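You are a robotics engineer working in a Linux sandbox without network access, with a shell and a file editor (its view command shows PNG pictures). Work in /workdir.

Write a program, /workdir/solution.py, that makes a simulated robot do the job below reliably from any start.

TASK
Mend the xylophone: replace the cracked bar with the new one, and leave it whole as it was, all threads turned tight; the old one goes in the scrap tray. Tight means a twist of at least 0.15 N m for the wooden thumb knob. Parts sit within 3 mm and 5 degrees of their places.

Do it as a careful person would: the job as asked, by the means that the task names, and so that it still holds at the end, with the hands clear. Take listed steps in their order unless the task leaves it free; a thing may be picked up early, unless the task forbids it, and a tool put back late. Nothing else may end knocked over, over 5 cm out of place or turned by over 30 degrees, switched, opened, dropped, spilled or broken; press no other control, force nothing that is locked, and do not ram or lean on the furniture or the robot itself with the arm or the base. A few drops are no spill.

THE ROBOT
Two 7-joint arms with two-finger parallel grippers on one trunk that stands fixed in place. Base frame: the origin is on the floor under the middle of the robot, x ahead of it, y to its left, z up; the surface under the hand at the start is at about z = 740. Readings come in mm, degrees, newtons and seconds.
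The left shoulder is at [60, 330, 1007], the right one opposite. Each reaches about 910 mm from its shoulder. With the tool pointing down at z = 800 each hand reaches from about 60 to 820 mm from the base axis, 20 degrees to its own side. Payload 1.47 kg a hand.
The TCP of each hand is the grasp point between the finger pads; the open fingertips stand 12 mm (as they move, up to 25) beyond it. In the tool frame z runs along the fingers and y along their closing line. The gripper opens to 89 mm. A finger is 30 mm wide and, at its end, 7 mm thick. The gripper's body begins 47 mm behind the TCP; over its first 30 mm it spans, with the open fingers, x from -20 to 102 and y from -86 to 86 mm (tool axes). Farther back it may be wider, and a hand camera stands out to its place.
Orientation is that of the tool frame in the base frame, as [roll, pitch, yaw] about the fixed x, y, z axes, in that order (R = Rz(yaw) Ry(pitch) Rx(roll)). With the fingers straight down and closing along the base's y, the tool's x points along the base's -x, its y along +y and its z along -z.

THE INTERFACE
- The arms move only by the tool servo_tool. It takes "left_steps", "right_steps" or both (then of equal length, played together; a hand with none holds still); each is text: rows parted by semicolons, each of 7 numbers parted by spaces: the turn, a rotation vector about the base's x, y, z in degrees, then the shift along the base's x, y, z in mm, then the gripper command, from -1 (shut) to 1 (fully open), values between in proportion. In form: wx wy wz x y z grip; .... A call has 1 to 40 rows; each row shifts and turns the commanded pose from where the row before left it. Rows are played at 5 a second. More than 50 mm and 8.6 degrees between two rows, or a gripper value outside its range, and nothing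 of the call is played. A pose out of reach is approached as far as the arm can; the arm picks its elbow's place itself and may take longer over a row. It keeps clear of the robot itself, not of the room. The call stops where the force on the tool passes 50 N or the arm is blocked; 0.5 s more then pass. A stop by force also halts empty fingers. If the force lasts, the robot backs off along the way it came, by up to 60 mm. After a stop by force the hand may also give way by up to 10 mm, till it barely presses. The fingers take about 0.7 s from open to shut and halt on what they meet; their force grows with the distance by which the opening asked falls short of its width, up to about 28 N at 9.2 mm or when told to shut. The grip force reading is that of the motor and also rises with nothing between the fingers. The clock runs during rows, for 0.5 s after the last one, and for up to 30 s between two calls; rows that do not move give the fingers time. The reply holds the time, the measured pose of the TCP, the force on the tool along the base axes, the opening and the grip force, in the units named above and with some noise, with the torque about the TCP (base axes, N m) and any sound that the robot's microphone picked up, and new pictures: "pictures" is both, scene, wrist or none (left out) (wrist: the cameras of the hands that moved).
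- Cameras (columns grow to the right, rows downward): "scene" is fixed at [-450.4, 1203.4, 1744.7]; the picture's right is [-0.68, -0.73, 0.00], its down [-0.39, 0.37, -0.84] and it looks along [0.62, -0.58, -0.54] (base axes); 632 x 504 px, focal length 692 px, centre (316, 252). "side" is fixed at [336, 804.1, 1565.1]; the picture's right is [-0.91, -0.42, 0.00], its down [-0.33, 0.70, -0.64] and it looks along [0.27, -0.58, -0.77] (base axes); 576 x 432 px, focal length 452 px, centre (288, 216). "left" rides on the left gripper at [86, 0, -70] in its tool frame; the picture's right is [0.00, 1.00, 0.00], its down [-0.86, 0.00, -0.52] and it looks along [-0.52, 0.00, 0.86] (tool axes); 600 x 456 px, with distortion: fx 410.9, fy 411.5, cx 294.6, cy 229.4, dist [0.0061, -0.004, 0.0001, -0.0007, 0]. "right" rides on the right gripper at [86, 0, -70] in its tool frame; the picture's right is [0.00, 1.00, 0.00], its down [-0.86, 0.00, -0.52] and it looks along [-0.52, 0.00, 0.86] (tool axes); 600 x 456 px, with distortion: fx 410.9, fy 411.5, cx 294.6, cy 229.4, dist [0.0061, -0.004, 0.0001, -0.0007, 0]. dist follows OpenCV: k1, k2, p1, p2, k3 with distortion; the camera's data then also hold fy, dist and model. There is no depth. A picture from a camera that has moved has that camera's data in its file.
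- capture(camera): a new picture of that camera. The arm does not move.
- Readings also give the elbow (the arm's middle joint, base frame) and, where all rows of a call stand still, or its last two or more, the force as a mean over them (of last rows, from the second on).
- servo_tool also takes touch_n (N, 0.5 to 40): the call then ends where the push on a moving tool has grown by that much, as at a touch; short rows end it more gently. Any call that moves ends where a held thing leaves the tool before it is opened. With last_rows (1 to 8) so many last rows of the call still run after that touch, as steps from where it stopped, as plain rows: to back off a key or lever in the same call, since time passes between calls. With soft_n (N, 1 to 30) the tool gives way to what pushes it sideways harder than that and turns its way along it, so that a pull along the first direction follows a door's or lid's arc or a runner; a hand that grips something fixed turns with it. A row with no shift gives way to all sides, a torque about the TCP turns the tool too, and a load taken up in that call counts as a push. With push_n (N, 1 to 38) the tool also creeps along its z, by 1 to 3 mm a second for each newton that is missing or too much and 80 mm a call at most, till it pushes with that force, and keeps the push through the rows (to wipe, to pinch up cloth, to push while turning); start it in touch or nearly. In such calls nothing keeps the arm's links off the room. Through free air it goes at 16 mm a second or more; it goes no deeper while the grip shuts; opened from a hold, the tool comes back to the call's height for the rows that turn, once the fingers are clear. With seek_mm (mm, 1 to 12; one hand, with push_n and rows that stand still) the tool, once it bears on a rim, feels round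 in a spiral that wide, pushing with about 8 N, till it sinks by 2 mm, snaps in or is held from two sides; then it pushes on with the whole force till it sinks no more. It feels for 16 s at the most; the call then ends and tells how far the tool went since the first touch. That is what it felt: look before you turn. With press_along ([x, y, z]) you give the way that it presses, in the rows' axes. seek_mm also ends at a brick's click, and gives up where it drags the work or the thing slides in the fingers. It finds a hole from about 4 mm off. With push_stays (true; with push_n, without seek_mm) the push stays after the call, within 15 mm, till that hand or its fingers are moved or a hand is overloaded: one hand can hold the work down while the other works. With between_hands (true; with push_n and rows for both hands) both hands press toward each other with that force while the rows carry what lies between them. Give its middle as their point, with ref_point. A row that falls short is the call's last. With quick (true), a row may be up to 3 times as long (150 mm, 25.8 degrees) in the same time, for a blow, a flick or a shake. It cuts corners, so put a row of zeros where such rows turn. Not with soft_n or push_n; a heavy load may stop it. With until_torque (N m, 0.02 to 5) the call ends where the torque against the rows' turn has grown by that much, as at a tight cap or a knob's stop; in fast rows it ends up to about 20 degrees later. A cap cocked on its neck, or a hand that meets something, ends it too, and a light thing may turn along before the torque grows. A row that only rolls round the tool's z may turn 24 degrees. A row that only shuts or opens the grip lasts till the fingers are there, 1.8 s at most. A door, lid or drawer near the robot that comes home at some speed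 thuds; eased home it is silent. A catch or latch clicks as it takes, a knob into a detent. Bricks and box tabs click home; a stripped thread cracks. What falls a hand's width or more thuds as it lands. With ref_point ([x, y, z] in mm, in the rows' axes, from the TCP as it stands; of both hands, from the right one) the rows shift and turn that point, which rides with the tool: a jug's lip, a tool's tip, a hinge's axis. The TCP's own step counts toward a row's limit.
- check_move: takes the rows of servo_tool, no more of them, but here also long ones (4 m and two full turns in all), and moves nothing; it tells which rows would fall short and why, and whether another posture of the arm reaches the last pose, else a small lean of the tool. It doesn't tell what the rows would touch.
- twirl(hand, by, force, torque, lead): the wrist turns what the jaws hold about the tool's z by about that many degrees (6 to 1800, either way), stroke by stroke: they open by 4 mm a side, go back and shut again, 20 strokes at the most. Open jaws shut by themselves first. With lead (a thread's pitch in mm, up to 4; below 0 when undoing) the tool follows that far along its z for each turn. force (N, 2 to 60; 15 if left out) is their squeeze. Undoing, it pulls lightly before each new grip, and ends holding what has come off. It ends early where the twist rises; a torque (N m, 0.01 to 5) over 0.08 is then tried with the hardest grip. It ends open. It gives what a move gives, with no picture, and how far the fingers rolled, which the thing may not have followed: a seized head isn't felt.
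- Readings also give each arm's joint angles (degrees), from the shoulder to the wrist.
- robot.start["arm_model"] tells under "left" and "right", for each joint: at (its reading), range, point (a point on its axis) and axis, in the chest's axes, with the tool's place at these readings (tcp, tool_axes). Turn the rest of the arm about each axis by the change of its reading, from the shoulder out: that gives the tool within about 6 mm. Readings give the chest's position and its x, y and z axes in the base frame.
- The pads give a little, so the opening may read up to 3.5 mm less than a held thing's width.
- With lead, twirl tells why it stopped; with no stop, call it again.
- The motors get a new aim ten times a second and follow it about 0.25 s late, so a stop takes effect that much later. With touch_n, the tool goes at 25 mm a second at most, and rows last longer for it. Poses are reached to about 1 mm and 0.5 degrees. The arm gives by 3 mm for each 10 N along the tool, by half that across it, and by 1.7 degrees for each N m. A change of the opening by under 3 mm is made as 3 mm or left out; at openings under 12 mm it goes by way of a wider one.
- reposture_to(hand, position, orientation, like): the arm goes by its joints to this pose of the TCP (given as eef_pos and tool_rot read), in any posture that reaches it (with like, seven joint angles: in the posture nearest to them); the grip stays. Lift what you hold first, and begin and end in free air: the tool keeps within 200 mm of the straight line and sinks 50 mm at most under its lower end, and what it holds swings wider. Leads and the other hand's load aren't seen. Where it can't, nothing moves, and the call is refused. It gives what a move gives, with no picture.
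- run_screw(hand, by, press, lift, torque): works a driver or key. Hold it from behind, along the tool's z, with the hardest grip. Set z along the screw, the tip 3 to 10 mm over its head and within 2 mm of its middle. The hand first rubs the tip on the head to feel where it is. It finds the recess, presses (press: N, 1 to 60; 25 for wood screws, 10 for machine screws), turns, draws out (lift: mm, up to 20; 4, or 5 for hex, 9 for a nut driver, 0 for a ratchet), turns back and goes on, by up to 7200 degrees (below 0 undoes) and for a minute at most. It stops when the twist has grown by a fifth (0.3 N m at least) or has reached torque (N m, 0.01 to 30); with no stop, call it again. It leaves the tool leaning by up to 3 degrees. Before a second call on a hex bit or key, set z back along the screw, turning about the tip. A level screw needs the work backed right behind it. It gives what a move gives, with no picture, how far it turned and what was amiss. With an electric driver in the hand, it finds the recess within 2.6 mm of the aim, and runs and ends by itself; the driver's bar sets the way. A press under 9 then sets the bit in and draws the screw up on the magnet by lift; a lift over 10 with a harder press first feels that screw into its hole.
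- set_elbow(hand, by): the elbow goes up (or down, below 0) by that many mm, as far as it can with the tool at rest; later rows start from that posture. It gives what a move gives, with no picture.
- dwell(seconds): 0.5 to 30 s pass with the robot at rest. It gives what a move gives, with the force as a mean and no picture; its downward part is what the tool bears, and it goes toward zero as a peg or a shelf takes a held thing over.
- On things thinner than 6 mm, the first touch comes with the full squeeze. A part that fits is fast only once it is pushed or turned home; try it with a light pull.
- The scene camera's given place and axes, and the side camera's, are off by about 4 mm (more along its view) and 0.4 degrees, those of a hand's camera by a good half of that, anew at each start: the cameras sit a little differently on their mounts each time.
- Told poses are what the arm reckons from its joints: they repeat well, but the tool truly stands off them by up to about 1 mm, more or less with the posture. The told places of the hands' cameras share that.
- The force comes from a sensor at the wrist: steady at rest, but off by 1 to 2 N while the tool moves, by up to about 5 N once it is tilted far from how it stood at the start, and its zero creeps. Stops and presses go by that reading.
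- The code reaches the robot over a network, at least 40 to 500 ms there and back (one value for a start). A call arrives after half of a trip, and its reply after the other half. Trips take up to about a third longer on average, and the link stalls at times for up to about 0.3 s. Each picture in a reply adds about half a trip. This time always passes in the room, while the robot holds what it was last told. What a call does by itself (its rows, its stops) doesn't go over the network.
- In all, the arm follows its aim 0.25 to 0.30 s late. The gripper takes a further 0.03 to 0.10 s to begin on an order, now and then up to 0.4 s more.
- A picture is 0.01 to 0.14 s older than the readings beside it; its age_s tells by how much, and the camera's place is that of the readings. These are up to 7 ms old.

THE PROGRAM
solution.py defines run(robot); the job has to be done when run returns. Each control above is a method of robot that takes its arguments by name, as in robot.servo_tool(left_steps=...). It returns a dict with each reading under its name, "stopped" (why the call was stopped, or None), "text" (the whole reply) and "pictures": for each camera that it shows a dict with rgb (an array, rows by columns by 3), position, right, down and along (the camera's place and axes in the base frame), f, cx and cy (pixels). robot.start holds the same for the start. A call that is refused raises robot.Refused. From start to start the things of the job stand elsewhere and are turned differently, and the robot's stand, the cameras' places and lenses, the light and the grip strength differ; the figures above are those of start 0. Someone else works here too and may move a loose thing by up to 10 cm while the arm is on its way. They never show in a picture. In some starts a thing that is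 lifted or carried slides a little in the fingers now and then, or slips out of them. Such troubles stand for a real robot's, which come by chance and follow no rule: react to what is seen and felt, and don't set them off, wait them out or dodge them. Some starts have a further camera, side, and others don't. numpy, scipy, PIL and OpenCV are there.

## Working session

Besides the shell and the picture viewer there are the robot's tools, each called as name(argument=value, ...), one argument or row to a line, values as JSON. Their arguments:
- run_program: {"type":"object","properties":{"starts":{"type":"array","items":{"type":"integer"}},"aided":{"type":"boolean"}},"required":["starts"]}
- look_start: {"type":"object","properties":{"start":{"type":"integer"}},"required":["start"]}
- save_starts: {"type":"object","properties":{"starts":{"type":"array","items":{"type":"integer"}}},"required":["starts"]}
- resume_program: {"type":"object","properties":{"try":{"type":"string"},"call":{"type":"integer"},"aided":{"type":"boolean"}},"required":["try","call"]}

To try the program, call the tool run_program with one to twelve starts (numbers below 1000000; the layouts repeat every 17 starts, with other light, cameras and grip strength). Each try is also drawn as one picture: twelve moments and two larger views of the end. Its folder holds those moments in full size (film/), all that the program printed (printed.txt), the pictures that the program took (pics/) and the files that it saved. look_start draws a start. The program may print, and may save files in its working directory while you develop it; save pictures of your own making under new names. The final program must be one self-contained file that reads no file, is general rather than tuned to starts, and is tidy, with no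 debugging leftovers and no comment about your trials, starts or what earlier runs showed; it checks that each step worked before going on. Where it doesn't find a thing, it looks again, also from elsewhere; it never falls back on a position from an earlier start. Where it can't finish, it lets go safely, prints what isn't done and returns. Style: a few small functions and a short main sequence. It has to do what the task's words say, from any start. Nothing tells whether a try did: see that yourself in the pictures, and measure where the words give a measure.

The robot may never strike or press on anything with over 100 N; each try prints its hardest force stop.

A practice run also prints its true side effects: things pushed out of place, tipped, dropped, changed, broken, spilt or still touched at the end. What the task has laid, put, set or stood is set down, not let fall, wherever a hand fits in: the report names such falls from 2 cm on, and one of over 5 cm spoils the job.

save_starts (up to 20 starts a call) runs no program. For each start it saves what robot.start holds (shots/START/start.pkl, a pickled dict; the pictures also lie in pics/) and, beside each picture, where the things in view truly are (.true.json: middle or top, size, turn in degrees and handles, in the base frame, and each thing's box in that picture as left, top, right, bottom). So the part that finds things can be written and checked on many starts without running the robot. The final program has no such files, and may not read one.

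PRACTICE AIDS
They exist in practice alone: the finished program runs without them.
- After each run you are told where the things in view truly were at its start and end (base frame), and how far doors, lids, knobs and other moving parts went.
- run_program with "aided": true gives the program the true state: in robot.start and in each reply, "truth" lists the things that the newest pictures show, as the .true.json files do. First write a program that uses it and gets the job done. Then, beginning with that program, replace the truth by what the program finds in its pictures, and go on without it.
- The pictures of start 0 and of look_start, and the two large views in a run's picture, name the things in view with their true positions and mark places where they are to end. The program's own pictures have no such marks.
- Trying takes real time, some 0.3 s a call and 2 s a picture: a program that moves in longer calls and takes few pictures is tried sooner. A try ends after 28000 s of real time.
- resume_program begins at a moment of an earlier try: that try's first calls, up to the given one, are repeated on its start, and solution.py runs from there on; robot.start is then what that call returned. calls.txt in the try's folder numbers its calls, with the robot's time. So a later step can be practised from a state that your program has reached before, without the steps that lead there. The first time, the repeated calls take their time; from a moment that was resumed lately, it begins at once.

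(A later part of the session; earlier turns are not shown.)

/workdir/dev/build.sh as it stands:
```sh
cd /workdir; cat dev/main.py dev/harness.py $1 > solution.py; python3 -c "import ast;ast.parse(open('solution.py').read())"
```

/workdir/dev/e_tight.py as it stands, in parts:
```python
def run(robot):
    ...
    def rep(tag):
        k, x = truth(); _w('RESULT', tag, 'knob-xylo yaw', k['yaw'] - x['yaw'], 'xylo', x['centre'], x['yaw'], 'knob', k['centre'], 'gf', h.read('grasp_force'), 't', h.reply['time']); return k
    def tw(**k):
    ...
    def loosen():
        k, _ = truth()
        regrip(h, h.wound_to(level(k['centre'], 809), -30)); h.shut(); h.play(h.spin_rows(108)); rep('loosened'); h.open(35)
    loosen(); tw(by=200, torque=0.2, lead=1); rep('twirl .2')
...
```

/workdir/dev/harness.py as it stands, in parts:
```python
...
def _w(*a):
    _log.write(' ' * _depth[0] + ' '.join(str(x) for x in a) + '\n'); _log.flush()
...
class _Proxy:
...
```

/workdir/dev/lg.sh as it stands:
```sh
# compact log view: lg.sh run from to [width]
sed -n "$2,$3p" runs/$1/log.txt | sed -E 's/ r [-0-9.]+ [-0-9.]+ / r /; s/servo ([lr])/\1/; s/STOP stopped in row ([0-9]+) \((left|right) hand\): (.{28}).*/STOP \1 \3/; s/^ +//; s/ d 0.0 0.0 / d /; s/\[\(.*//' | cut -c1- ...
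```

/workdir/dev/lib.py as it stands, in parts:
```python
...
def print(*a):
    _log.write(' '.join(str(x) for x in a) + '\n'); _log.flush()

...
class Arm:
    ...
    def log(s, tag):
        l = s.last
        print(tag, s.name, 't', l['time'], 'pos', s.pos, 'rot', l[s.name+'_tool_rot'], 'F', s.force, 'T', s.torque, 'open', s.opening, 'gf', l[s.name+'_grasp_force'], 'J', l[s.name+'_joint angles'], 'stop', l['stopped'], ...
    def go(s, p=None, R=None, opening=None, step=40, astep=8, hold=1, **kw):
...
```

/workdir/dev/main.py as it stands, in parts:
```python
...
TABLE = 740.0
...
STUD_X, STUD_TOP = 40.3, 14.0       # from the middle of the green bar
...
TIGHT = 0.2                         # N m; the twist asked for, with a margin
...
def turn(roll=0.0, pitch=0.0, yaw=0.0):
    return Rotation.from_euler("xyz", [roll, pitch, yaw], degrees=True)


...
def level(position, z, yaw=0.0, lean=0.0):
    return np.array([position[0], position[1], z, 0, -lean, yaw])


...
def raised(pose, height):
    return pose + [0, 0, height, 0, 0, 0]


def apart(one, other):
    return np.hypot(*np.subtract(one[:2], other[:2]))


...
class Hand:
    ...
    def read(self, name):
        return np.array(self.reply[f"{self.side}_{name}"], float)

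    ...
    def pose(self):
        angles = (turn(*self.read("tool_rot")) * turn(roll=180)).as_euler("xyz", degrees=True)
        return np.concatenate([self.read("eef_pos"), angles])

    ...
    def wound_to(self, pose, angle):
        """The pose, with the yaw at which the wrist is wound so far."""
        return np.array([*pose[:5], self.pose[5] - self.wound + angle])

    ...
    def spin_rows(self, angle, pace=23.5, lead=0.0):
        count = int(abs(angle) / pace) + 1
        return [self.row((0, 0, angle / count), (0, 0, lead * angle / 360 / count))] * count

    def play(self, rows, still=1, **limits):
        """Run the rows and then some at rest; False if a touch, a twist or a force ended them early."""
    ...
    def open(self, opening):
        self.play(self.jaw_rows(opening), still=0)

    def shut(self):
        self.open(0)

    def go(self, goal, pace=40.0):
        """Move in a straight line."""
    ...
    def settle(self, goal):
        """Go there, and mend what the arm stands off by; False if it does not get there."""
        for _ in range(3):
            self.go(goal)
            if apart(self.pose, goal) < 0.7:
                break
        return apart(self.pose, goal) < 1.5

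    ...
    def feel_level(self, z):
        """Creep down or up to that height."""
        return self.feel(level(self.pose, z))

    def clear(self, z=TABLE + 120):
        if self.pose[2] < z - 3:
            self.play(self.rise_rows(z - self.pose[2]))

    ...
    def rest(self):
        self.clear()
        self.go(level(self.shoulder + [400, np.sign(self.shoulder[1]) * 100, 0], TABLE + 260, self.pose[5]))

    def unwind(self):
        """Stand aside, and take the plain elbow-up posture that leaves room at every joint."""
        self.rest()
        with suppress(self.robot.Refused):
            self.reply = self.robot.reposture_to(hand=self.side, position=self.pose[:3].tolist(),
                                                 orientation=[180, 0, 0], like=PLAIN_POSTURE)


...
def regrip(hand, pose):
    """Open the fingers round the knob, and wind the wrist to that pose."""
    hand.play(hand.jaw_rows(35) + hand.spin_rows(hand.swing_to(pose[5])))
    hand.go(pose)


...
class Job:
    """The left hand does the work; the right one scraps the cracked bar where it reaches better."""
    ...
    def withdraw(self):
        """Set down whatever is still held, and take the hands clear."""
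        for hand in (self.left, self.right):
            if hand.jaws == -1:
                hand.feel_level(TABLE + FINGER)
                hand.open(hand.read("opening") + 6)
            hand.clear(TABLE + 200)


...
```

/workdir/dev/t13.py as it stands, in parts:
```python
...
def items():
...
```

```bash
cd /workdir; python3 - <<'E'
p='dev/main.py'; s=open(p).read()
old='''            hand.clear(TABLE + 200)
'''
assert old in s; s=s.replace(old,'''            hand.rest()
''')
open(p,'w').write(s)
E
cat > dev/e_tight2.py <<'E'

def run(robot):
    robot = _Proxy(robot); job = Job(robot); h = job.left; h.jaws = h.read('opening') / 44.5 - 1
    def truth(x):
        T = robot.capture(camera='scene')['truth'] + robot.capture(camera='left')['truth']
        xy = [t for t in T if 'xylo' in t['name']][0]
        g = np.array(xy['centre'], float) + turn(yaw=xy['yaw'] + 90).apply([x, -54, 0])
        return min((t for t in T if 'knob' in t['name']), key=lambda t: apart(t['centre'], g)), xy
    for x in (-STUD_X, STUD_X):
        def rep(tag):
            k, xy = truth(x); print(x, tag, 'knob-xylo yaw', round((k['yaw'] - xy['yaw']) % 360, 1), k['centre']); return k
        def tw(**k):
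            h.reply = robot.twirl(hand='left', **k); _w('twirl', k, h.reply['stopped'], '|', ' '.join(l for l in h.reply['text'].split('\n') if not l.startswith(('left_', 'right_', 'chest', 'time')))[:300]); h.jaws = h.read('opening') / 44.5 - 1
        k = rep('as left by the program')
        grip = h.wound_to(level(k['centre'], 809), 0)
        h.open(35); h.clear(); h.go(raised(grip, 60)); h.settle(raised(grip, 28)); h.feel_level(809)
        def loosen():
            k, _ = truth(x)
            regrip(h, h.wound_to(level(k['centre'], 809), -30)); h.shut(); h.play(h.spin_rows(108)); h.open(35)
        for t in (0.1, 0.15, 0.2):
            loosen(); tw(by=200, torque=t, lead=1); rep('twirl %.2f' % t)
        h.open(35); h.clear()
E
sh dev/build.sh dev/e_tight2.py; for s in 143 142; do grep -B1 "< put_on_knob" runs/031_start$s/log.txt | tail -2 | cut -c1-120; done
```

```text
 #269 652.5 servo l 4 d 0.0 0.0 51.7 0.0 | p 594.5 -8.0 860.7 r 180.0 -0.2 -0.8 J 32 37 0 31 F 0.3 -0.1 0.0 T 0.01 op 35
< put_on_knob  = None
 #256 580.7 servo l 4 d 0.0 0.0 51.4 0.0 | p 633.4 94.6 860.0 r -179.9 -0.4 17.9 J 24 34 -2 39 F -0.1 -0.7 0.2 T 0.02 op
< put_on_knob  = None
```

resume_program(
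  try="031_start143",
  call=269,
  aided=true,
)

```text
start 143: the program ran to its end; ended at 817 s after 76 calls; force stops 0; side effects: none; picture: runs/032_start143/film.png
truly, at the start (base frame, mm): toy xylophone middle [641.0, 43.0, 765.0], turned -90.0 degrees; red bar middle [641.0, 151.0, 776.0], turned -90.0 degrees; orange bar middle [641.0, 97.0, 776.0], turned -90.0 degrees; yellow bar middle [641.0, 43.0, 776.0], turned -90.0 degrees; new bar middle [611.0, 332.0, 758.0], turned -74.0 degrees; blue bar middle [641.0, -65.0, 776.0], turned -90.0 degrees; wooden thumb knob middle [591.0, 151.0, 790.0], turned -90.0 degrees; wooden thumb knob middle [690.0, 151.0, 790.0], turned -90.0 degrees; wooden thumb knob middle [594.0, 97.0, 790.0], turned -90.0 degrees; wooden thumb knob middle [687.0, 97.0, 790.0], turned -90.0 degrees; wooden thumb knob middle [597.0, 43.0, 790.0], turned -90.0 degrees; wooden thumb knob middle [684.0, 43.0, 790.0], turned -90.0 degrees; wooden thumb knob middle [600.0, -11.0, 790.0], turned -90.0 degrees; wooden thumb knob middle [681.0, -11.0, 790.0], turned -90.0 degrees; wooden thumb knob middle [603.0, -65.0, 790.0], turned -90.0 degrees; wooden thumb knob middle [678.0, -65.0, 790.0], turned -90.0 degrees
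truly, at the end (base frame, mm): toy xylophone middle [635.0, 47.0, 765.0], turned -90.0 degrees; red bar middle [634.0, 155.0, 776.0], turned -90.0 degrees; orange bar middle [635.0, 101.0, 776.0], turned -90.0 degrees; yellow bar middle [635.0, 47.0, 776.0], turned -90.0 degrees; new bar middle [636.0, -7.0, 776.0], turned -90.0 degrees; blue bar middle [635.0, -61.0, 776.0], turned -90.0 degrees; wooden thumb knob middle [585.0, 155.0, 790.0], turned -90.0 degrees; wooden thumb knob middle [684.0, 155.0, 790.0], turned -90.0 degrees; wooden thumb knob middle [588.0, 101.0, 790.0], turned -90.0 degrees; wooden thumb knob middle [681.0, 101.0, 790.0], turned -90.0 degrees; wooden thumb knob middle [591.0, 47.0, 790.0], turned -90.0 degrees; wooden thumb knob middle [678.0, 47.0, 790.0], turned -90.0 degrees; wooden thumb knob middle [595.0, -7.0, 790.0], turned 160.0 degrees; wooden thumb knob middle [675.0, -7.0, 790.0], turned 145.0 degrees; wooden thumb knob middle [598.0, -61.0, 790.0], turned -90.0 degrees; wooden thumb knob middle [672.0, -61.0, 790.0], turned -90.0 degrees
-40.3 as left by the program knob-xylo yaw 252.0 [594.0, -8.0, 790.0]
-40.3 twirl 0.10 knob-xylo yaw 249.0 [594.0, -8.0, 790.0]
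-40.3 twirl 0.15 knob-xylo yaw 251.0 [594.0, -8.0, 790.0]
-40.3 twirl 0.20 knob-xylo yaw 250.0 [594.0, -8.0, 790.0]
40.3 as left by the program knob-xylo yaw 236.0 [675.0, -8.0, 790.0]
40.3 twirl 0.10 knob-xylo yaw 245.0 [675.0, -8.0, 790.0]
40.3 twirl 0.15 knob-xylo yaw 238.0 [675.0, -7.0, 790.0]
40.3 twirl 0.20 knob-xylo yaw 235.0 [675.0, -7.0, 790.0]
```

```bash
cd /workdir; sed -n "/#262 /,/#269 /p" runs/031_start143/log.txt | sed -E 's/ r [-0-9.]+ [-0-9.]+ / r /; s/servo ([lr])/\1/; s/STOP stopped in row ([0-9]+) \((left|right) hand\): (.{28}).*/STOP \1 \3/; s/^ +//; s/ d 0.0 0.0 / d /' | cut -c1-140; grep twirl runs/032_start143/log.txt | grep -v '^#' | cut -c1-330
cat > dev/e_curve.py <<'E'

def run(robot):
    robot = _Proxy(robot); job = Job(robot); h = job.left; h.jaws = h.read('opening') / 44.5 - 1
    def truth(x, cam='left'):
        T = robot.capture(camera=cam)['truth']
        g = np.array([594, -8]) if x < 0 else np.array([675, -8])
        xy = [t for t in T if 'xylo' in t['name'] or 'yellow' in t['name']][0]
        return min((t for t in T if 'knob' in t['name']), key=lambda t: apart(t['centre'], g)), xy
    x = -STUD_X
    def rep(tag):
        k, xy = truth(x); _w('RES', tag, 'hand', round(h.pose[5], 1), 'knob', round((k['yaw'] - xy['yaw']) % 360, 1), 'xy', xy['yaw'], 'T', h.read('torque')[2], 'op', h.read('opening'), 'gf', h.read('grasp_force')); return k
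    k = rep('left')
    grip = h.wound_to(level(k['centre'], 809), 0)
    h.open(35); h.clear(); h.go(raised(grip, 60)); h.settle(raised(grip, 28)); h.feel_level(809)
    regrip(h, h.wound_to(level(k['centre'], 809), -30)); h.shut(); rep('gripped'); h.play(h.spin_rows(108)); rep('loosened'); h.open(35); rep('open')
    h.shut(); rep('shut')
    h.play(h.spin_rows(-40, 10)); rep('-40')
    for i in range(45):
        h.play(h.spin_rows(-3, 3.1), still=3); rep('step')
    h.open(35); rep('open'); h.clear()
E
sh dev/build.sh dev/e_curve.py
```

```text
#262 638.5 l 14 d -0.8 -288.0 | p 594.3 -8.1 808.6 r -52.0 J 24 41 9 -15 F -0.9 -1.7 0.4 T 0.0 op 24.8 STOP 9 the torque grew by the amoun
> tighten (left) 
#263 640.9 l 7 d 0.0 105.6 | p 594.2 -7.9 809.0 r 53.5 J 40 41 -10 80 F 0.1 -0.1 0.1 T 0.0 op 34.7 
#264 642.2 l 2 d 0.1 -0.2 -0.4 0.1 | p 594.2 -7.9 808.8 r 53.4 J 40 41 -10 81 F 0.1 0.2 0.0 T 0.01 op 34.7 
#265 643.4 l 1 d 0.0 0.0 | p 594.3 -7.9 808.5 r 53.4 J 40 41 -10 81 F 0.1 0.2 0.4 T 0.01 op 24.8 
#266 646.0 l 22 d 0.0 -60.0 | p 594.4 -8.0 808.4 r 35.0 J 37 41 -6 64 F 0.2 0.0 0.0 T -0.16 op 24.8 STOP 8 the torque grew by the amoun
#267 649.6 l 14 d 0.0 -36.0 | p 594.6 -8.1 808.3 r -0.2 J 32 41 0 32 F 0.0 0.0 0.1 T 0.24 op 23.9 
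< tighten  = True
< screw_down  = True
#268 650.9 l 1 d 0.0 0.0 | p 594.6 -8.1 808.3 r -0.8 J 32 41 0 31 F 0.0 0.0 0.0 T 0.01 op 35.3 
#269 652.5 l 4 d 51.7 0.0 | p 594.5 -8.0 860.7 r -0.8 J 32 37 0 31 F 0.3 -0.1 0.0 T 0.01 op 35.3 
twirl {'by': 200, 'torque': 0.1, 'lead': 1} the twist at the wrist rose to the torque asked for | fingers rolled: 62.0 strokes: 3 stopped: the twist at the wrist rose to the torque asked for
twirl {'by': 200, 'torque': 0.15, 'lead': 1} the twist at the wrist rose to the torque asked for | fingers rolled: 62.0 strokes: 3 stopped: the twist at the wrist rose to the torque asked for
twirl {'by': 200, 'torque': 0.2, 'lead': 1} the twist at the wrist rose to the torque asked for | fingers rolled: 83.0 strokes: 3 stopped: the twist at the wrist rose to the torque asked for
twirl {'by': 200, 'torque': 0.1, 'lead': 1} the twist at the wrist rose to the torque asked for | fingers rolled: 83.0 strokes: 3 stopped: the twist at the wrist rose to the torque asked for
twirl {'by': 200, 'torque': 0.15, 'lead': 1} the twist at the wrist rose to the torque asked for | fingers rolled: 112.0 strokes: 3 stopped: the twist at the wrist rose to the torque asked for
twirl {'by': 200, 'torque': 0.2, 'lead': 1} the twist at the wrist rose to the torque asked for | fingers rolled: 83.0 strokes: 3 stopped: the twist at the wrist rose to the torque asked for
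```

resume_program(
  try="031_start143",
  call=269,
  aided=true,
)

```text
start 143: the program ran to its end; ended at 771 s after 110 calls; force stops 0; side effects: none; picture: runs/033_start143/film.png
truly, at the start (base frame, mm): toy xylophone middle [641.0, 43.0, 765.0], turned -90.0 degrees; red bar middle [641.0, 151.0, 776.0], turned -90.0 degrees; orange bar middle [641.0, 97.0, 776.0], turned -90.0 degrees; yellow bar middle [641.0, 43.0, 776.0], turned -90.0 degrees; new bar middle [611.0, 332.0, 758.0], turned -74.0 degrees; blue bar middle [641.0, -65.0, 776.0], turned -90.0 degrees; wooden thumb knob middle [591.0, 151.0, 790.0], turned -90.0 degrees; wooden thumb knob middle [690.0, 151.0, 790.0], turned -90.0 degrees; wooden thumb knob middle [594.0, 97.0, 790.0], turned -90.0 degrees; wooden thumb knob middle [687.0, 97.0, 790.0], turned -90.0 degrees; wooden thumb knob middle [597.0, 43.0, 790.0], turned -90.0 degrees; wooden thumb knob middle [684.0, 43.0, 790.0], turned -90.0 degrees; wooden thumb knob middle [600.0, -11.0, 790.0], turned -90.0 degrees; wooden thumb knob middle [681.0, -11.0, 790.0], turned -90.0 degrees; wooden thumb knob middle [603.0, -65.0, 790.0], turned -90.0 degrees; wooden thumb knob middle [678.0, -65.0, 790.0], turned -90.0 degrees
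truly, at the end (base frame, mm): toy xylophone middle [637.0, 46.0, 765.0], turned -92.0 degrees; red bar middle [640.0, 154.0, 776.0], turned -92.0 degrees; orange bar middle [639.0, 100.0, 776.0], turned -92.0 degrees; yellow bar middle [637.0, 46.0, 776.0], turned -92.0 degrees; new bar middle [636.0, -8.0, 776.0], turned -92.0 degrees; blue bar middle [633.0, -62.0, 776.0], turned -92.0 degrees; wooden thumb knob middle [591.0, 156.0, 790.0], turned -92.0 degrees; wooden thumb knob middle [690.0, 152.0, 790.0], turned -92.0 degrees; wooden thumb knob middle [592.0, 101.0, 790.0], turned -92.0 degrees; wooden thumb knob middle [685.0, 98.0, 790.0], turned -92.0 degrees; wooden thumb knob middle [593.0, 47.0, 790.0], turned -92.0 degrees; wooden thumb knob middle [680.0, 45.0, 790.0], turned -92.0 degrees; wooden thumb knob middle [595.0, -7.0, 790.0], turned 156.0 degrees; wooden thumb knob middle [676.0, -9.0, 790.0], turned 144.0 degrees; wooden thumb knob middle [596.0, -61.0, 790.0], turned -92.0 degrees; wooden thumb knob middle [671.0, -63.0, 790.0], turned -92.0 degrees
```

```bash
cd /workdir; grep RES runs/033_start143/log.txt | cut -c5-
```

```text
left hand -0.8 knob 252.0 xy -90.0 T 0.01 op 35.3 gf 0.0
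gripped hand -64.9 knob 252.0 xy -90.0 T 0.01 op 24.8 gf 27.3
loosened hand 43.0 knob 341.0 xy -90.0 T 0.03 op 24.8 gf 27.8
open hand 42.9 knob 341.0 xy -90.0 T 0.01 op 35.6 gf 0.0
shut hand 43.0 knob 340.0 xy -90.0 T 0.03 op 24.8 gf 27.7
-40 hand 2.8 knob 300.0 xy -90.0 T -0.02 op 24.8 gf 27.9
step hand -0.1 knob 297.0 xy -90.0 T 0.01 op 24.8 gf 28.2
step hand -3.0 knob 294.0 xy -90.0 T 0.02 op 24.8 gf 28.4
step hand -6.1 knob 291.0 xy -90.0 T 0.01 op 24.8 gf 27.6
step hand -9.1 knob 288.0 xy -90.0 T 0.04 op 24.8 gf 27.8
step hand -11.9 knob 285.0 xy -90.0 T 0.02 op 24.8 gf 28.2
step hand -15.0 knob 282.0 xy -90.0 T 0.02 op 24.8 gf 27.7
step hand -18.3 knob 279.0 xy -90.0 T 0.01 op 24.8 gf 27.6
step hand -20.9 knob 276.0 xy -90.0 T 0.02 op 24.8 gf 28.1
step hand -24.1 knob 273.0 xy -90.0 T 0.0 op 24.8 gf 28.1
step hand -26.9 knob 270.0 xy -90.0 T 0.0 op 24.8 gf 28.0
step hand -30.3 knob 266.0 xy -90.0 T 0.03 op 24.8 gf 27.9
step hand -32.9 knob 264.0 xy -90.0 T 0.07 op 24.8 gf 28.2
step hand -36.1 knob 260.0 xy -90.0 T 0.04 op 24.8 gf 28.1
step hand -38.8 knob 258.0 xy -90.0 T 0.12 op 24.8 gf 27.8
step hand -42.0 knob 255.0 xy -90.0 T 0.15 op 24.8 gf 27.8
step hand -44.9 knob 252.0 xy -90.0 T 0.12 op 24.8 gf 28.2
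step hand -47.7 knob 250.0 xy -90.0 T 0.24 op 24.8 gf 27.6
step hand -50.7 knob 250.0 xy -90.0 T 0.23 op 24.8 gf 28.0
step hand -53.9 knob 250.0 xy -90.0 T 0.19 op 24.8 gf 27.5
step hand -56.8 knob 250.0 xy -90.0 T 0.16 op 24.8 gf 27.3
step hand -59.8 knob 250.0 xy -90.0 T 0.05 op 24.8 gf 27.7
step hand -62.7 knob 250.0 xy -90.0 T 0.17 op 24.8 gf 28.0
step hand -65.8 knob 250.0 xy -90.0 T 0.07 op 24.8 gf 28.2
step hand -68.7 knob 250.0 xy -90.0 T 0.09 op 24.8 gf 28.1
step hand -71.9 knob 250.0 xy -90.0 T 0.09 op 24.8 gf 27.1
step hand -75.1 knob 250.0 xy -90.0 T 0.09 op 24.8 gf 27.6
step hand -77.8 knob 250.0 xy -90.0 T 0.04 op 24.8 gf 27.7
step hand -80.8 knob 250.0 xy -90.0 T 0.12 op 24.8 gf 27.7
step hand -84.0 knob 250.0 xy -90.0 T 0.01 op 24.8 gf 27.8
step hand -87.0 knob 250.0 xy -90.0 T 0.07 op 24.5 gf 27.8
step hand -89.8 knob 250.0 xy -90.0 T 0.13 op 24.5 gf 27.9
step hand -92.6 knob 250.0 xy -90.0 T 0.2 op 23.9 gf 27.9
step hand -95.6 knob 249.0 xy -90.0 T 0.26 op 23.9 gf 28.7
step hand -98.5 knob 248.0 xy -90.0 T 0.22 op 24.5 gf 27.9
step hand -101.5 knob 247.0 xy -90.0 T 0.25 op 24.5 gf 27.3
step hand -104.5 knob 248.0 xy -92.0 T 0.26 op 24.5 gf 27.7
step hand -107.9 knob 248.0 xy -92.0 T 0.2 op 24.8 gf 27.8
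step hand -110.9 knob 247.0 xy -92.0 T 0.09 op 24.8 gf 28.0
step hand -113.8 knob 247.0 xy -92.0 T 0.15 op 24.8 gf 28.6
step hand -116.8 knob 247.0 xy -92.0 T 0.15 op 24.8 gf 27.8
step hand -120.2 knob 247.0 xy -92.0 T 0.04 op 24.8 gf 27.4
step hand -123.1 knob 247.0 xy -92.0 T 0.03 op 24.8 gf 27.5
step hand -125.8 knob 247.0 xy -92.0 T 0.04 op 24.5 gf 28.0
step hand -129.0 knob 248.0 xy -92.0 T -0.05 op 23.9 gf 28.0
step hand -131.8 knob 248.0 xy -92.0 T 0.04 op 23.9 gf 28.0
open hand -132.0 knob 248.0 xy -92.0 T 0.0 op 35.3 gf 0.2
```

```bash
cd /workdir; ls shots | head -30 | tr '\n' ' '; ls shots/0 shots/0/pics 2>/dev/null | tr '\n' ' '; echo; grep -rl -i "goal" shots/0 start0 2>/dev/null | head; python3 - <<'E'
import json,glob
f=glob.glob('/workdir/shots/0/**/*scene*.true.json',recursive=True)[0]
d=json.load(open(f))
d=d if isinstance(d,list) else d.get('things',d)
for t in d:
    if 'knob' in t['name'] and t is not d[-1]: continue
    print({k:v for k,v in t.items() if k not in('box',)})
E
```

```text
0 1 10 11 12 13 14 15 16 2 3 4 5 6 7 8 9 shots/0: pics start.pkl  shots/0/pics: 000_left.json 000_left.png 000_left.true.json 000_right.json 000_right.png 000_right.true.json 000_scene.json 000_scene.png 000_scene.true.json 000_side.json 000_side.png 000_side.true.json 
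{'name': 'toy xylophone', 'centre': [641.0, 255.0, 765.0], 'size': [290.0, 135.0, 50.0], 'yaw': -90.0, 'tilt': 0, 'foot_top_z': [740.0, 790.0]}
{'name': 'red bar', 'centre': [641.0, 363.0, 776.0], 'size': [34.0, 172.0, 12.0], 'yaw': -90.0, 'tilt': 0, 'foot_top_z': [770.0, 782.0]}
{'name': 'orange bar', 'centre': [641.0, 309.0, 776.0], 'size': [34.0, 161.0, 12.0], 'yaw': -90.0, 'tilt': 0, 'foot_top_z': [770.0, 782.0]}
{'name': 'yellow bar', 'centre': [641.0, 255.0, 776.0], 'size': [34.0, 150.0, 12.0], 'yaw': -90.0, 'tilt': 0, 'foot_top_z': [770.0, 782.0]}
{'name': 'new bar', 'centre': [647.0, 558.0, 758.0], 'size': [34.0, 139.0, 12.0], 'yaw': -98.0, 'tilt': 0, 'foot_top_z': [752.0, 764.0]}
{'name': 'blue bar', 'centre': [641.0, 147.0, 776.0], 'size': [34.0, 128.0, 12.0], 'yaw': -90.0, 'tilt': 0, 'foot_top_z': [770.0, 782.0]}
{'name': 'wooden thumb knob', 'centre': [678.0, 147.0, 790.0], 'size': [25.0, 25.0, 17.0], 'yaw': -90.0, 'tilt': 0, 'foot_top_z': [782.0, 799.0]}
```

```bash
cd /workdir; cat > dev/e_curve2.py <<'E'

def run(robot):
    robot = _Proxy(robot); job = Job(robot); h = job.left
    job.right.rest(); h.unwind()
    T = robot.capture(camera='scene')['truth']
    xy = [t for t in T if 'xylo' in t['name']][0]
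    g = np.array(xy['centre'], float) + turn(yaw=xy['yaw'] + 90).apply([-STUD_X, -54, 0])
    def truth():
        T = robot.capture(camera='left')['truth']
        xy = [t for t in T if 'xylo' in t['name'] or 'yellow' in t['name']][0]
        k = min((t for t in T if 'knob' in t['name']), key=lambda t: apart(t['centre'], g))
        return k, int((k['yaw'] - xy['yaw'] + 180) % 360 - 180), int(xy['yaw'])
    grip = h.wound_to(level(g, 809), 0)
    h.open(35); h.go(raised(grip, 100)); h.settle(raised(grip, 28)); h.feel_level(809)
    def loosen(by):
        k = truth()[0]
        regrip(h, h.wound_to(level(k['centre'], 809), -30)); h.shut(); h.play(h.spin_rows(by))
    out = []
    for by in (130, 150, 165):
        loosen(by); h.open(35); h.shut()
        h.play(h.spin_rows(-250), until_torque=TIGHT / 2); a = truth()[1]
        regrip(h, h.wound_to(h.pose, 90)); h.shut()
        ok = not h.play(h.spin_rows(-60, pace=3), until_torque=TIGHT); r = [a, ok, truth()[1]]
        for _ in range(3):
            h.play(h.spin_rows(-36, pace=3)); r.append(truth()[1])
        out.append(r)
    gf = h.read('grasp_force'); x = truth()[2]
    loosen(70); h.open(35); h.shut(); curve = []
    h.play(h.spin_rows(-20, 10))
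    for i in range(22):
        h.play(h.spin_rows(-3, 3.1), still=2); t = float(h.read('torque')[2])
        if t > 0.06: curve.append((truth()[1], t))
        if len(curve) > 6: break
    print('gf', gf, 'xy', xy['yaw'], x, 'fast/stop/after/36/72/108', out, 'curve', curve)
    h.open(35); h.clear()
E
sh dev/build.sh dev/e_curve2.py
```

```text
(no output)
```

run_program(
  starts=[136,138,140,141,142,147],
  aided=true,
)

```text
start 136: the program ran to its end; ended at 146 s after 98 calls; force stops 0; side effects: none; picture: runs/034_start136/film.png
truly, at the start (base frame, mm): toy xylophone middle [641.0, 255.0, 765.0], turned -90.0 degrees; red bar middle [641.0, 363.0, 776.0], turned -90.0 degrees; orange bar middle [641.0, 309.0, 776.0], turned -90.0 degrees; yellow bar middle [641.0, 255.0, 776.0], turned -90.0 degrees; new bar middle [647.0, 557.0, 758.0], turned -98.0 degrees; blue bar middle [641.0, 147.0, 776.0], turned -90.0 degrees; wooden thumb knob middle [591.0, 363.0, 790.0], turned -90.0 degrees; wooden thumb knob middle [690.0, 363.0, 790.0], turned -90.0 degrees; wooden thumb knob middle [594.0, 309.0, 790.0], turned -90.0 degrees; wooden thumb knob middle [687.0, 309.0, 790.0], turned -90.0 degrees; wooden thumb knob middle [597.0, 255.0, 790.0], turned -90.0 degrees; wooden thumb knob middle [684.0, 255.0, 790.0], turned -90.0 degrees; wooden thumb knob middle [600.0, 201.0, 790.0], turned -90.0 degrees; wooden thumb knob middle [681.0, 201.0, 790.0], turned -90.0 degrees; wooden thumb knob middle [603.0, 147.0, 790.0], turned -90.0 degrees; wooden thumb knob middle [678.0, 147.0, 790.0], turned -90.0 degrees
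truly, at the end (base frame, mm): toy xylophone middle [639.0, 255.0, 765.0], turned -91.0 degrees; red bar middle [641.0, 363.0, 776.0], turned -91.0 degrees; orange bar middle [640.0, 309.0, 776.0], turned -91.0 degrees; yellow bar middle [639.0, 255.0, 776.0], turned -91.0 degrees; new bar middle [647.0, 557.0, 758.0], turned -98.0 degrees; blue bar middle [638.0, 147.0, 776.0], turned -91.0 degrees; wooden thumb knob middle [591.0, 363.0, 790.0], turned -91.0 degrees; wooden thumb knob middle [690.0, 362.0, 790.0], turned -91.0 degrees; wooden thumb knob middle [593.0, 309.0, 790.0], turned -91.0 degrees; wooden thumb knob middle [687.0, 308.0, 790.0], turned -91.0 degrees; wooden thumb knob middle [596.0, 255.0, 790.0], turned -91.0 degrees; wooden thumb knob middle [683.0, 254.0, 790.0], turned -91.0 degrees; wooden thumb knob middle [599.0, 201.0, 790.0], turned -99.0 degrees; wooden thumb knob middle [679.0, 200.0, 790.0], turned -91.0 degrees; wooden thumb knob middle [601.0, 147.0, 790.0], turned -91.0 degrees; wooden thumb knob middle [676.0, 146.0, 790.0], turned -91.0 degrees
gf 27.9 xy -90.0 -90 fast/stop/after/36/72/108 [[19, True, -2, -4, -9, -9], [-4, True, -4, -8, -9, -9], [-4, True, -4, -8, -9, -9]] curve [(3, 0.11), (1, 0.12), (-2, 0.16), (-4, 0.15), (-5, 0.11), (-7, 0.11), (-8, 0.23)]

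start 138: the program ran to its end; ended at 154 s after 106 calls; force stops 0; side effects: none; picture: runs/034_start138/film.png
truly, at the start (base frame, mm): toy xylophone middle [605.0, 7.0, 765.0], turned -90.0 degrees; red bar middle [605.0, 115.0, 776.0], turned -90.0 degrees; orange bar middle [605.0, 61.0, 776.0], turned -90.0 degrees; yellow bar middle [605.0, 7.0, 776.0], turned -90.0 degrees; new bar middle [602.0, 309.0, 758.0], turned -101.0 degrees; blue bar middle [605.0, -101.0, 776.0], turned -90.0 degrees; wooden thumb knob middle [555.0, 115.0, 790.0], turned -90.0 degrees; wooden thumb knob middle [655.0, 115.0, 790.0], turned -90.0 degrees; wooden thumb knob middle [559.0, 61.0, 790.0], turned -90.0 degrees; wooden thumb knob middle [652.0, 61.0, 790.0], turned -90.0 degrees; wooden thumb knob middle [562.0, 7.0, 790.0], turned -90.0 degrees; wooden thumb knob middle [649.0, 7.0, 790.0], turned -90.0 degrees; wooden thumb knob middle [565.0, -47.0, 790.0], turned -90.0 degrees; wooden thumb knob middle [646.0, -47.0, 790.0], turned -90.0 degrees; wooden thumb knob middle [568.0, -101.0, 790.0], turned -90.0 degrees; wooden thumb knob middle [643.0, -101.0, 790.0], turned -90.0 degrees
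truly, at the end (base frame, mm): toy xylophone middle [606.0, 7.0, 765.0], turned -90.0 degrees; red bar middle [605.0, 115.0, 776.0], turned -90.0 degrees; orange bar middle [605.0, 61.0, 776.0], turned -90.0 degrees; yellow bar middle [606.0, 7.0, 776.0], turned -90.0 degrees; new bar middle [602.0, 309.0, 758.0], turned -101.0 degrees; blue bar middle [606.0, -101.0, 776.0], turned -90.0 degrees; wooden thumb knob middle [556.0, 115.0, 790.0], turned -90.0 degrees; wooden thumb knob middle [655.0, 115.0, 790.0], turned -90.0 degrees; wooden thumb knob middle [559.0, 61.0, 790.0], turned -90.0 degrees; wooden thumb knob middle [652.0, 61.0, 790.0], turned -90.0 degrees; wooden thumb knob middle [562.0, 7.0, 790.0], turned -90.0 degrees; wooden thumb knob middle [649.0, 7.0, 790.0], turned -90.0 degrees; wooden thumb knob middle [565.0, -47.0, 790.0], turned -98.0 degrees; wooden thumb knob middle [646.0, -47.0, 790.0], turned -90.0 degrees; wooden thumb knob middle [568.0, -101.0, 790.0], turned -90.0 degrees; wooden thumb knob middle [643.0, -101.0, 790.0], turned -90.0 degrees
gf 28.2 xy -90.0 -90 fast/stop/after/36/72/108 [[-4, True, -5, -8, -9, -9], [-2, True, -2, -8, -9, -9], [0, True, -1, -8, -9, -9]] curve [(1, 0.07), (0, 0.1), (-3, 0.21), (-5, 0.2), (-6, 0.13), (-7, 0.22), (-8, 0.28)]

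start 140: the program ran to its end; ended at 161 s after 94 calls; force stops 0; side effects: none; picture: runs/034_start140/film.png
truly, at the start (base frame, mm): toy xylophone middle [570.0, 113.0, 765.0], turned -90.0 degrees; red bar middle [570.0, 221.0, 776.0], turned -90.0 degrees; orange bar middle [570.0, 167.0, 776.0], turned -90.0 degrees; yellow bar middle [570.0, 113.0, 776.0], turned -90.0 degrees; new bar middle [576.0, 411.0, 758.0], turned -98.0 degrees; blue bar middle [570.0, 5.0, 776.0], turned -90.0 degrees; wooden thumb knob middle [520.0, 221.0, 790.0], turned -90.0 degrees; wooden thumb knob middle [620.0, 221.0, 790.0], turned -90.0 degrees; wooden thumb knob middle [523.0, 167.0, 790.0], turned -90.0 degrees; wooden thumb knob middle [617.0, 167.0, 790.0], turned -90.0 degrees; wooden thumb knob middle [526.0, 113.0, 790.0], turned -90.0 degrees; wooden thumb knob middle [613.0, 113.0, 790.0], turned -90.0 degrees; wooden thumb knob middle [530.0, 59.0, 790.0], turned -90.0 degrees; wooden thumb knob middle [610.0, 59.0, 790.0], turned -90.0 degrees; wooden thumb knob middle [533.0, 5.0, 790.0], turned -90.0 degrees; wooden thumb knob middle [607.0, 5.0, 790.0], turned -90.0 degrees
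truly, at the end (base frame, mm): toy xylophone middle [569.0, 112.0, 765.0], turned -90.0 degrees; red bar middle [570.0, 220.0, 776.0], turned -90.0 degrees; orange bar middle [569.0, 166.0, 776.0], turned -90.0 degrees; yellow bar middle [569.0, 112.0, 776.0], turned -90.0 degrees; new bar middle [576.0, 411.0, 758.0], turned -98.0 degrees; blue bar middle [569.0, 4.0, 776.0], turned -90.0 degrees; wooden thumb knob middle [520.0, 221.0, 790.0], turned -90.0 degrees; wooden thumb knob middle [620.0, 220.0, 790.0], turned -90.0 degrees; wooden thumb knob middle [523.0, 167.0, 790.0], turned -90.0 degrees; wooden thumb knob middle [616.0, 166.0, 790.0], turned -90.0 degrees; wooden thumb knob middle [526.0, 113.0, 790.0], turned -90.0 degrees; wooden thumb knob middle [613.0, 112.0, 790.0], turned -90.0 degrees; wooden thumb knob middle [529.0, 58.0, 790.0], turned -99.0 degrees; wooden thumb knob middle [609.0, 58.0, 790.0], turned -90.0 degrees; wooden thumb knob middle [531.0, 4.0, 790.0], turned -90.0 degrees; wooden thumb knob middle [606.0, 4.0, 790.0], turned -90.0 degrees
gf 28.2 xy -90.0 -90 fast/stop/after/36/72/108 [[5, True, -3, -8, -8, -9], [2, True, -3, -8, -9, -9], [4, True, -2, -9, -9, -9]] curve [(-4, 0.16), (-6, 0.14), (-8, 0.3), (-8, 0.23), (-8, 0.18), (-9, 0.1), (-9, 0.17)]

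start 141: the program ran to its end; ended at 129 s after 94 calls; force stops 0; side effects: none; picture: runs/034_start141/film.png
truly, at the start (base frame, mm): toy xylophone middle [641.0, 113.0, 765.0], turned -90.0 degrees; red bar middle [641.0, 221.0, 776.0], turned -90.0 degrees; orange bar middle [641.0, 167.0, 776.0], turned -90.0 degrees; yellow bar middle [641.0, 113.0, 776.0], turned -90.0 degrees; new bar middle [630.0, 398.0, 758.0], turned -92.0 degrees; blue bar middle [641.0, 5.0, 776.0], turned -90.0 degrees; wooden thumb knob middle [591.0, 221.0, 790.0], turned -90.0 degrees; wooden thumb knob middle [690.0, 221.0, 790.0], turned -90.0 degrees; wooden thumb knob middle [594.0, 167.0, 790.0], turned -90.0 degrees; wooden thumb knob middle [687.0, 167.0, 790.0], turned -90.0 degrees; wooden thumb knob middle [597.0, 113.0, 790.0], turned -90.0 degrees; wooden thumb knob middle [684.0, 113.0, 790.0], turned -90.0 degrees; wooden thumb knob middle [600.0, 59.0, 790.0], turned -90.0 degrees; wooden thumb knob middle [681.0, 59.0, 790.0], turned -90.0 degrees; wooden thumb knob middle [603.0, 5.0, 790.0], turned -90.0 degrees; wooden thumb knob middle [678.0, 5.0, 790.0], turned -90.0 degrees
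truly, at the end (base frame, mm): toy xylophone middle [640.0, 113.0, 765.0], turned -91.0 degrees; red bar middle [640.0, 221.0, 776.0], turned -91.0 degrees; orange bar middle [640.0, 167.0, 776.0], turned -91.0 degrees; yellow bar middle [640.0, 113.0, 776.0], turned -91.0 degrees; new bar middle [630.0, 398.0, 758.0], turned -92.0 degrees; blue bar middle [639.0, 5.0, 776.0], turned -91.0 degrees; wooden thumb knob middle [591.0, 221.0, 790.0], turned -90.0 degrees; wooden thumb knob middle [690.0, 220.0, 790.0], turned -90.0 degrees; wooden thumb knob middle [593.0, 167.0, 790.0], turned -90.0 degrees; wooden thumb knob middle [687.0, 166.0, 790.0], turned -90.0 degrees; wooden thumb knob middle [596.0, 113.0, 790.0], turned -90.0 degrees; wooden thumb knob middle [683.0, 112.0, 790.0], turned -90.0 degrees; wooden thumb knob middle [599.0, 59.0, 790.0], turned -98.0 degrees; wooden thumb knob middle [679.0, 58.0, 790.0], turned -90.0 degrees; wooden thumb knob middle [601.0, 5.0, 790.0], turned -90.0 degrees; wooden thumb knob middle [676.0, 4.0, 790.0], turned -90.0 degrees
gf 27.7 xy -90.0 -90 fast/stop/after/36/72/108 [[6, True, -1, -8, -9, -9], [-3, True, -4, -5, -8, -9], [0, True, -4, -5, -9, -9]] curve [(-2, 0.13), (-3, 0.19), (-5, 0.19), (-8, 0.27), (-8, 0.15), (-7, 0.23), (-7, 0.21)]

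start 142: the program ran to its end; ended at 123 s after 94 calls; force stops 0; side effects: none; picture: runs/034_start142/film.png
truly, at the start (base frame, mm): toy xylophone middle [676.0, 149.0, 765.0], turned -90.0 degrees; red bar middle [676.0, 257.0, 776.0], turned -90.0 degrees; orange bar middle [676.0, 203.0, 776.0], turned -90.0 degrees; yellow bar middle [676.0, 149.0, 776.0], turned -90.0 degrees; new bar middle [672.0, 450.0, 758.0], turned -83.0 degrees; blue bar middle [676.0, 41.0, 776.0], turned -90.0 degrees; wooden thumb knob middle [626.0, 257.0, 790.0], turned -90.0 degrees; wooden thumb knob middle [726.0, 257.0, 790.0], turned -90.0 degrees; wooden thumb knob middle [629.0, 203.0, 790.0], turned -90.0 degrees; wooden thumb knob middle [723.0, 203.0, 790.0], turned -90.0 degrees; wooden thumb knob middle [632.0, 149.0, 790.0], turned -90.0 degrees; wooden thumb knob middle [719.0, 149.0, 790.0], turned -90.0 degrees; wooden thumb knob middle [636.0, 95.0, 790.0], turned -90.0 degrees; wooden thumb knob middle [716.0, 95.0, 790.0], turned -90.0 degrees; wooden thumb knob middle [639.0, 41.0, 790.0], turned -90.0 degrees; wooden thumb knob middle [713.0, 41.0, 790.0], turned -90.0 degrees
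truly, at the end (base frame, mm): toy xylophone middle [675.0, 150.0, 765.0], turned -90.0 degrees; red bar middle [675.0, 258.0, 776.0], turned -90.0 degrees; orange bar middle [675.0, 204.0, 776.0], turned -90.0 degrees; yellow bar middle [675.0, 150.0, 776.0], turned -90.0 degrees; new bar middle [672.0, 450.0, 758.0], turned -83.0 degrees; blue bar middle [676.0, 42.0, 776.0], turned -90.0 degrees; wooden thumb knob middle [625.0, 257.0, 790.0], turned -90.0 degrees; wooden thumb knob middle [725.0, 258.0, 790.0], turned -90.0 degrees; wooden thumb knob middle [629.0, 203.0, 790.0], turned -90.0 degrees; wooden thumb knob middle [722.0, 204.0, 790.0], turned -90.0 degrees; wooden thumb knob middle [632.0, 149.0, 790.0], turned -90.0 degrees; wooden thumb knob middle [719.0, 150.0, 790.0], turned -90.0 degrees; wooden thumb knob middle [635.0, 95.0, 790.0], turned -165.0 degrees; wooden thumb knob middle [716.0, 96.0, 790.0], turned -90.0 degrees; wooden thumb knob middle [638.0, 42.0, 790.0], turned -90.0 degrees; wooden thumb knob middle [713.0, 42.0, 790.0], turned -90.0 degrees
gf 27.8 xy -90.0 -91 fast/stop/after/36/72/108 [[7, True, -2, -5, -8, -9], [-3, True, -5, -6, -8, -9], [-4, True, -5, -9, -13, -14]] curve [(-75, 0.16), (-75, 0.17), (-75, 0.19), (-75, 0.15), (-75, 0.18), (-75, 0.14), (-75, 0.13)]

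start 147: the program ran to its end; ended at 161 s after 105 calls; force stops 0; side effects: none; picture: runs/034_start147/film.png
truly, at the start (base frame, mm): toy xylophone middle [535.0, 78.0, 765.0], turned -90.0 degrees; red bar middle [535.0, 186.0, 776.0], turned -90.0 degrees; orange bar middle [535.0, 132.0, 776.0], turned -90.0 degrees; yellow bar middle [535.0, 78.0, 776.0], turned -90.0 degrees; new bar middle [526.0, 366.0, 758.0], turned -82.0 degrees; blue bar middle [535.0, -30.0, 776.0], turned -90.0 degrees; wooden thumb knob middle [485.0, 186.0, 790.0], turned -90.0 degrees; wooden thumb knob middle [584.0, 186.0, 790.0], turned -90.0 degrees; wooden thumb knob middle [488.0, 132.0, 790.0], turned -90.0 degrees; wooden thumb knob middle [581.0, 132.0, 790.0], turned -90.0 degrees; wooden thumb knob middle [491.0, 78.0, 790.0], turned -90.0 degrees; wooden thumb knob middle [578.0, 78.0, 790.0], turned -90.0 degrees; wooden thumb knob middle [494.0, 24.0, 790.0], turned -90.0 degrees; wooden thumb knob middle [575.0, 24.0, 790.0], turned -90.0 degrees; wooden thumb knob middle [497.0, -30.0, 790.0], turned -90.0 degrees; wooden thumb knob middle [572.0, -30.0, 790.0], turned -90.0 degrees
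truly, at the end (base frame, mm): toy xylophone middle [534.0, 78.0, 765.0], turned -90.0 degrees; red bar middle [534.0, 186.0, 776.0], turned -90.0 degrees; orange bar middle [534.0, 132.0, 776.0], turned -90.0 degrees; yellow bar middle [534.0, 78.0, 776.0], turned -90.0 degrees; new bar middle [526.0, 366.0, 758.0], turned -82.0 degrees; blue bar middle [533.0, -30.0, 776.0], turned -90.0 degrees; wooden thumb knob middle [485.0, 186.0, 790.0], turned -90.0 degrees; wooden thumb knob middle [584.0, 185.0, 790.0], turned -90.0 degrees; wooden thumb knob middle [487.0, 132.0, 790.0], turned -90.0 degrees; wooden thumb knob middle [581.0, 131.0, 790.0], turned -90.0 degrees; wooden thumb knob middle [490.0, 78.0, 790.0], turned -90.0 degrees; wooden thumb knob middle [577.0, 77.0, 790.0], turned -90.0 degrees; wooden thumb knob middle [493.0, 24.0, 790.0], turned -98.0 degrees; wooden thumb knob middle [574.0, 23.0, 790.0], turned -90.0 degrees; wooden thumb knob middle [496.0, -30.0, 790.0], turned -90.0 degrees; wooden thumb knob middle [570.0, -31.0, 790.0], turned -90.0 degrees
gf 28.3 xy -90.0 -90 fast/stop/after/36/72/108 [[-6, True, -6, -9, -9, -9], [-1, True, -3, -8, -9, -9], [-1, True, -1, -9, -9, -9]] curve [(3, 0.08), (1, 0.11), (-1, 0.13), (-3, 0.17), (-5, 0.19), (-6, 0.2), (-8, 0.22)]
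```

```bash
cd /workdir; tail -48 runs/034_start142/log.txt | sed -E 's/ r [-0-9.]+ [-0-9.]+ / r /; s/servo ([lr])/\1/; s/STOP stopped in row ([0-9]+) \((left|right) hand\): (.{28}).*/STOP \1 \3/; s/^ +//; s/ d 0.0 0.0 / d /; s/capture left.*/cap/' | cut -c1-150 | grep -v "cap$"
```

```text
#48 73.8 l 14 d 0.0 -36.0 | p 634.9 94.8 809.2 r -47.5 J 8 40 17 -16 F 0.9 2.9 0.4 T 0.22 op 24.8 
#51 75.6 l 3 d 0.0 -13.2 | p 634.4 93.9 809.9 r -60.9 J 6 40 20 -29 F -0.2 -0.1 0.1 T 0.0 op 34.8 
#52 76.7 l 2 d 0.6 1.1 -0.9 0.2 | p 634.7 95.3 808.8 r -60.8 J 6 40 20 -29 F 0.2 -0.1 0.2 T 0.0 op 34.8 
#53 77.7 l 1 d 0.0 0.0 | p 634.5 95.0 808.9 r -60.8 J 6 41 20 -29 F 0.0 -0.9 0.2 T 0.0 op 24.8 
#54 80.2 l 9 d 0.0 165.0 | p 634.8 94.4 809.0 r 104.6 J 31 39 -12 121 F 1.5 -2.6 0.0 T -0.02 op 24.0 
#55 81.2 l 1 d 0.0 0.0 | p 634.8 95.3 808.6 r 104.2 J 31 39 -11 120 F -0.3 0.1 0.1 T 0.0 op 35.2 
#56 82.3 l 1 d 0.0 0.0 | p 634.7 95.3 808.5 r 104.1 J 31 39 -11 120 F -1.4 0.2 1.1 T -0.02 op 24.5 
#57 84.7 l 12 d 0.0 -250.0 | p 634.8 94.8 808.1 r -21.3 J 12 40 13 7 F -1.8 0.4 0.6 T -0.19 op 24.0 STOP 7 the torque grew by the amoun
#59 86.9 l 6 d 0.0 82.9 | p 635.2 94.3 808.9 r 62.0 J 25 39 -3 82 F -0.2 -0.1 0.2 T 0.0 op 35.2 
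#60 88.0 l 2 d -0.4 0.5 -0.8 -0.4 | p 634.9 95.4 807.4 r 61.4 J 24 39 -3 82 F -0.1 0.2 0.0 T 0.0 op 35.2 
#61 89.0 l 1 d 0.0 0.0 | p 635.0 95.4 807.6 r 61.4 J 24 39 -3 82 F 0.8 -0.3 0.1 T -0.02 op 24.8 
#62 90.1 l 22 d 0.0 -60.0 | p 635.2 95.7 807.6 r 60.1 J 24 39 -2 80 F 0.1 0.3 0.2 T -0.04 op 24.8 STOP 2 the torque grew by the amoun
#64 93.7 l 14 d 0.0 -36.0 | p 635.1 95.0 807.5 r 24.1 J 19 39 3 48 F -1.5 0.1 1.2 T 0.03 op 24.8 
#66 97.3 l 14 d 0.0 -36.0 | p 634.8 94.9 807.5 r -11.7 J 14 39 10 15 F 0.1 -1.4 0.3 T 0.19 op 24.8 
#68 101.0 l 14 d 0.0 -36.0 | p 634.6 94.5 807.3 r -47.7 J 9 40 17 -17 F -1.5 -3.0 0.3 T 0.19 op 24.8 
#72 103.0 l 3 d 0.0 -12.9 | p 635.2 95.7 807.2 r -60.8 J 7 40 19 -29 F -0.2 0.2 0.0 T 0.0 op 34.8 
#73 104.0 l 2 d -2.2 0.3 1.8 0.2 | p 632.6 96.1 809.5 r -60.7 J 7 40 19 -29 F -0.4 -0.6 0.2 T 0.0 op 34.8 
#74 105.1 l 1 d 0.0 0.0 | p 633.2 96.2 810.1 r -60.7 J 6 40 19 -29 F 0.9 -0.2 0.6 T 0.08 op 24.8 
#75 106.5 l 4 d 0.0 70.0 | p 632.4 94.3 810.4 r 9.4 J 17 38 6 34 F -0.3 -2.4 2.9 T -0.18 op 24.8 
#76 107.6 l 1 d 0.0 0.0 | p 633.5 95.8 809.2 r 9.4 J 17 39 5 34 F -0.3 -0.4 0.0 T 0.0 op 34.8 
#77 108.8 l 1 d 0.0 0.0 | p 633.0 94.9 809.4 r 9.3 J 17 39 6 34 F 0.2 -2.9 0.2 T -0.09 op 24.8 
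#78 110.3 l 4 d 0.0 -20.0 | p 633.1 95.8 809.3 r -10.0 J 14 39 9 16 F 0.3 -1.2 0.2 T 0.23 op 24.8 
#79 111.5 l 3 d 0.0 -3.0 | p 633.1 96.0 809.3 r -13.3 J 14 39 10 13 F -0.1 -0.4 0.0 T 0.16 op 24.8 
#81 113.0 l 3 d 0.0 -3.0 | p 633.1 96.1 809.3 r -16.0 J 13 39 10 11 F -0.1 -0.1 0.1 T 0.17 op 24.8 
#83 114.4 l 3 d 0.0 -3.0 | p 633.1 96.2 809.3 r -19.3 J 13 39 11 8 F -0.4 -0.3 0.1 T 0.19 op 24.8 
#85 115.8 l 3 d 0.0 -3.0 | p 632.9 96.5 809.5 r -22.3 J 12 39 11 5 F -1.2 0.9 0.7 T 0.15 op 24.8 
#87 117.3 l 3 d 0.0 -3.0 | p 633.4 96.3 809.5 r -25.1 J 12 39 12 2 F 2.3 0.5 0.0 T 0.18 op 24.8 
#89 118.7 l 3 d 0.0 -3.0 | p 632.9 96.7 809.5 r -28.5 J 12 39 12 0 F -0.7 2.4 1.2 T 0.14 op 24.8 
#91 120.2 l 3 d 0.0 -3.0 | p 633.4 96.4 809.4 r -31.5 J 11 39 13 -2 F -0.3 2.7 0.9 T 0.13 op 24.8 
#93 121.4 l 1 d 0.0 0.0 | p 632.6 96.2 809.3 r -31.6 J 11 39 13 -3 F -0.2 -0.4 -0.1 T 0.0 op 34.8 
#94 122.9 l 4 d 50.7 0.0 | p 632.6 95.4 860.0 r -31.6 J 11 35 14 -3 F -0.3 -0.4 0.1 T 0.0 op 34.8 
```

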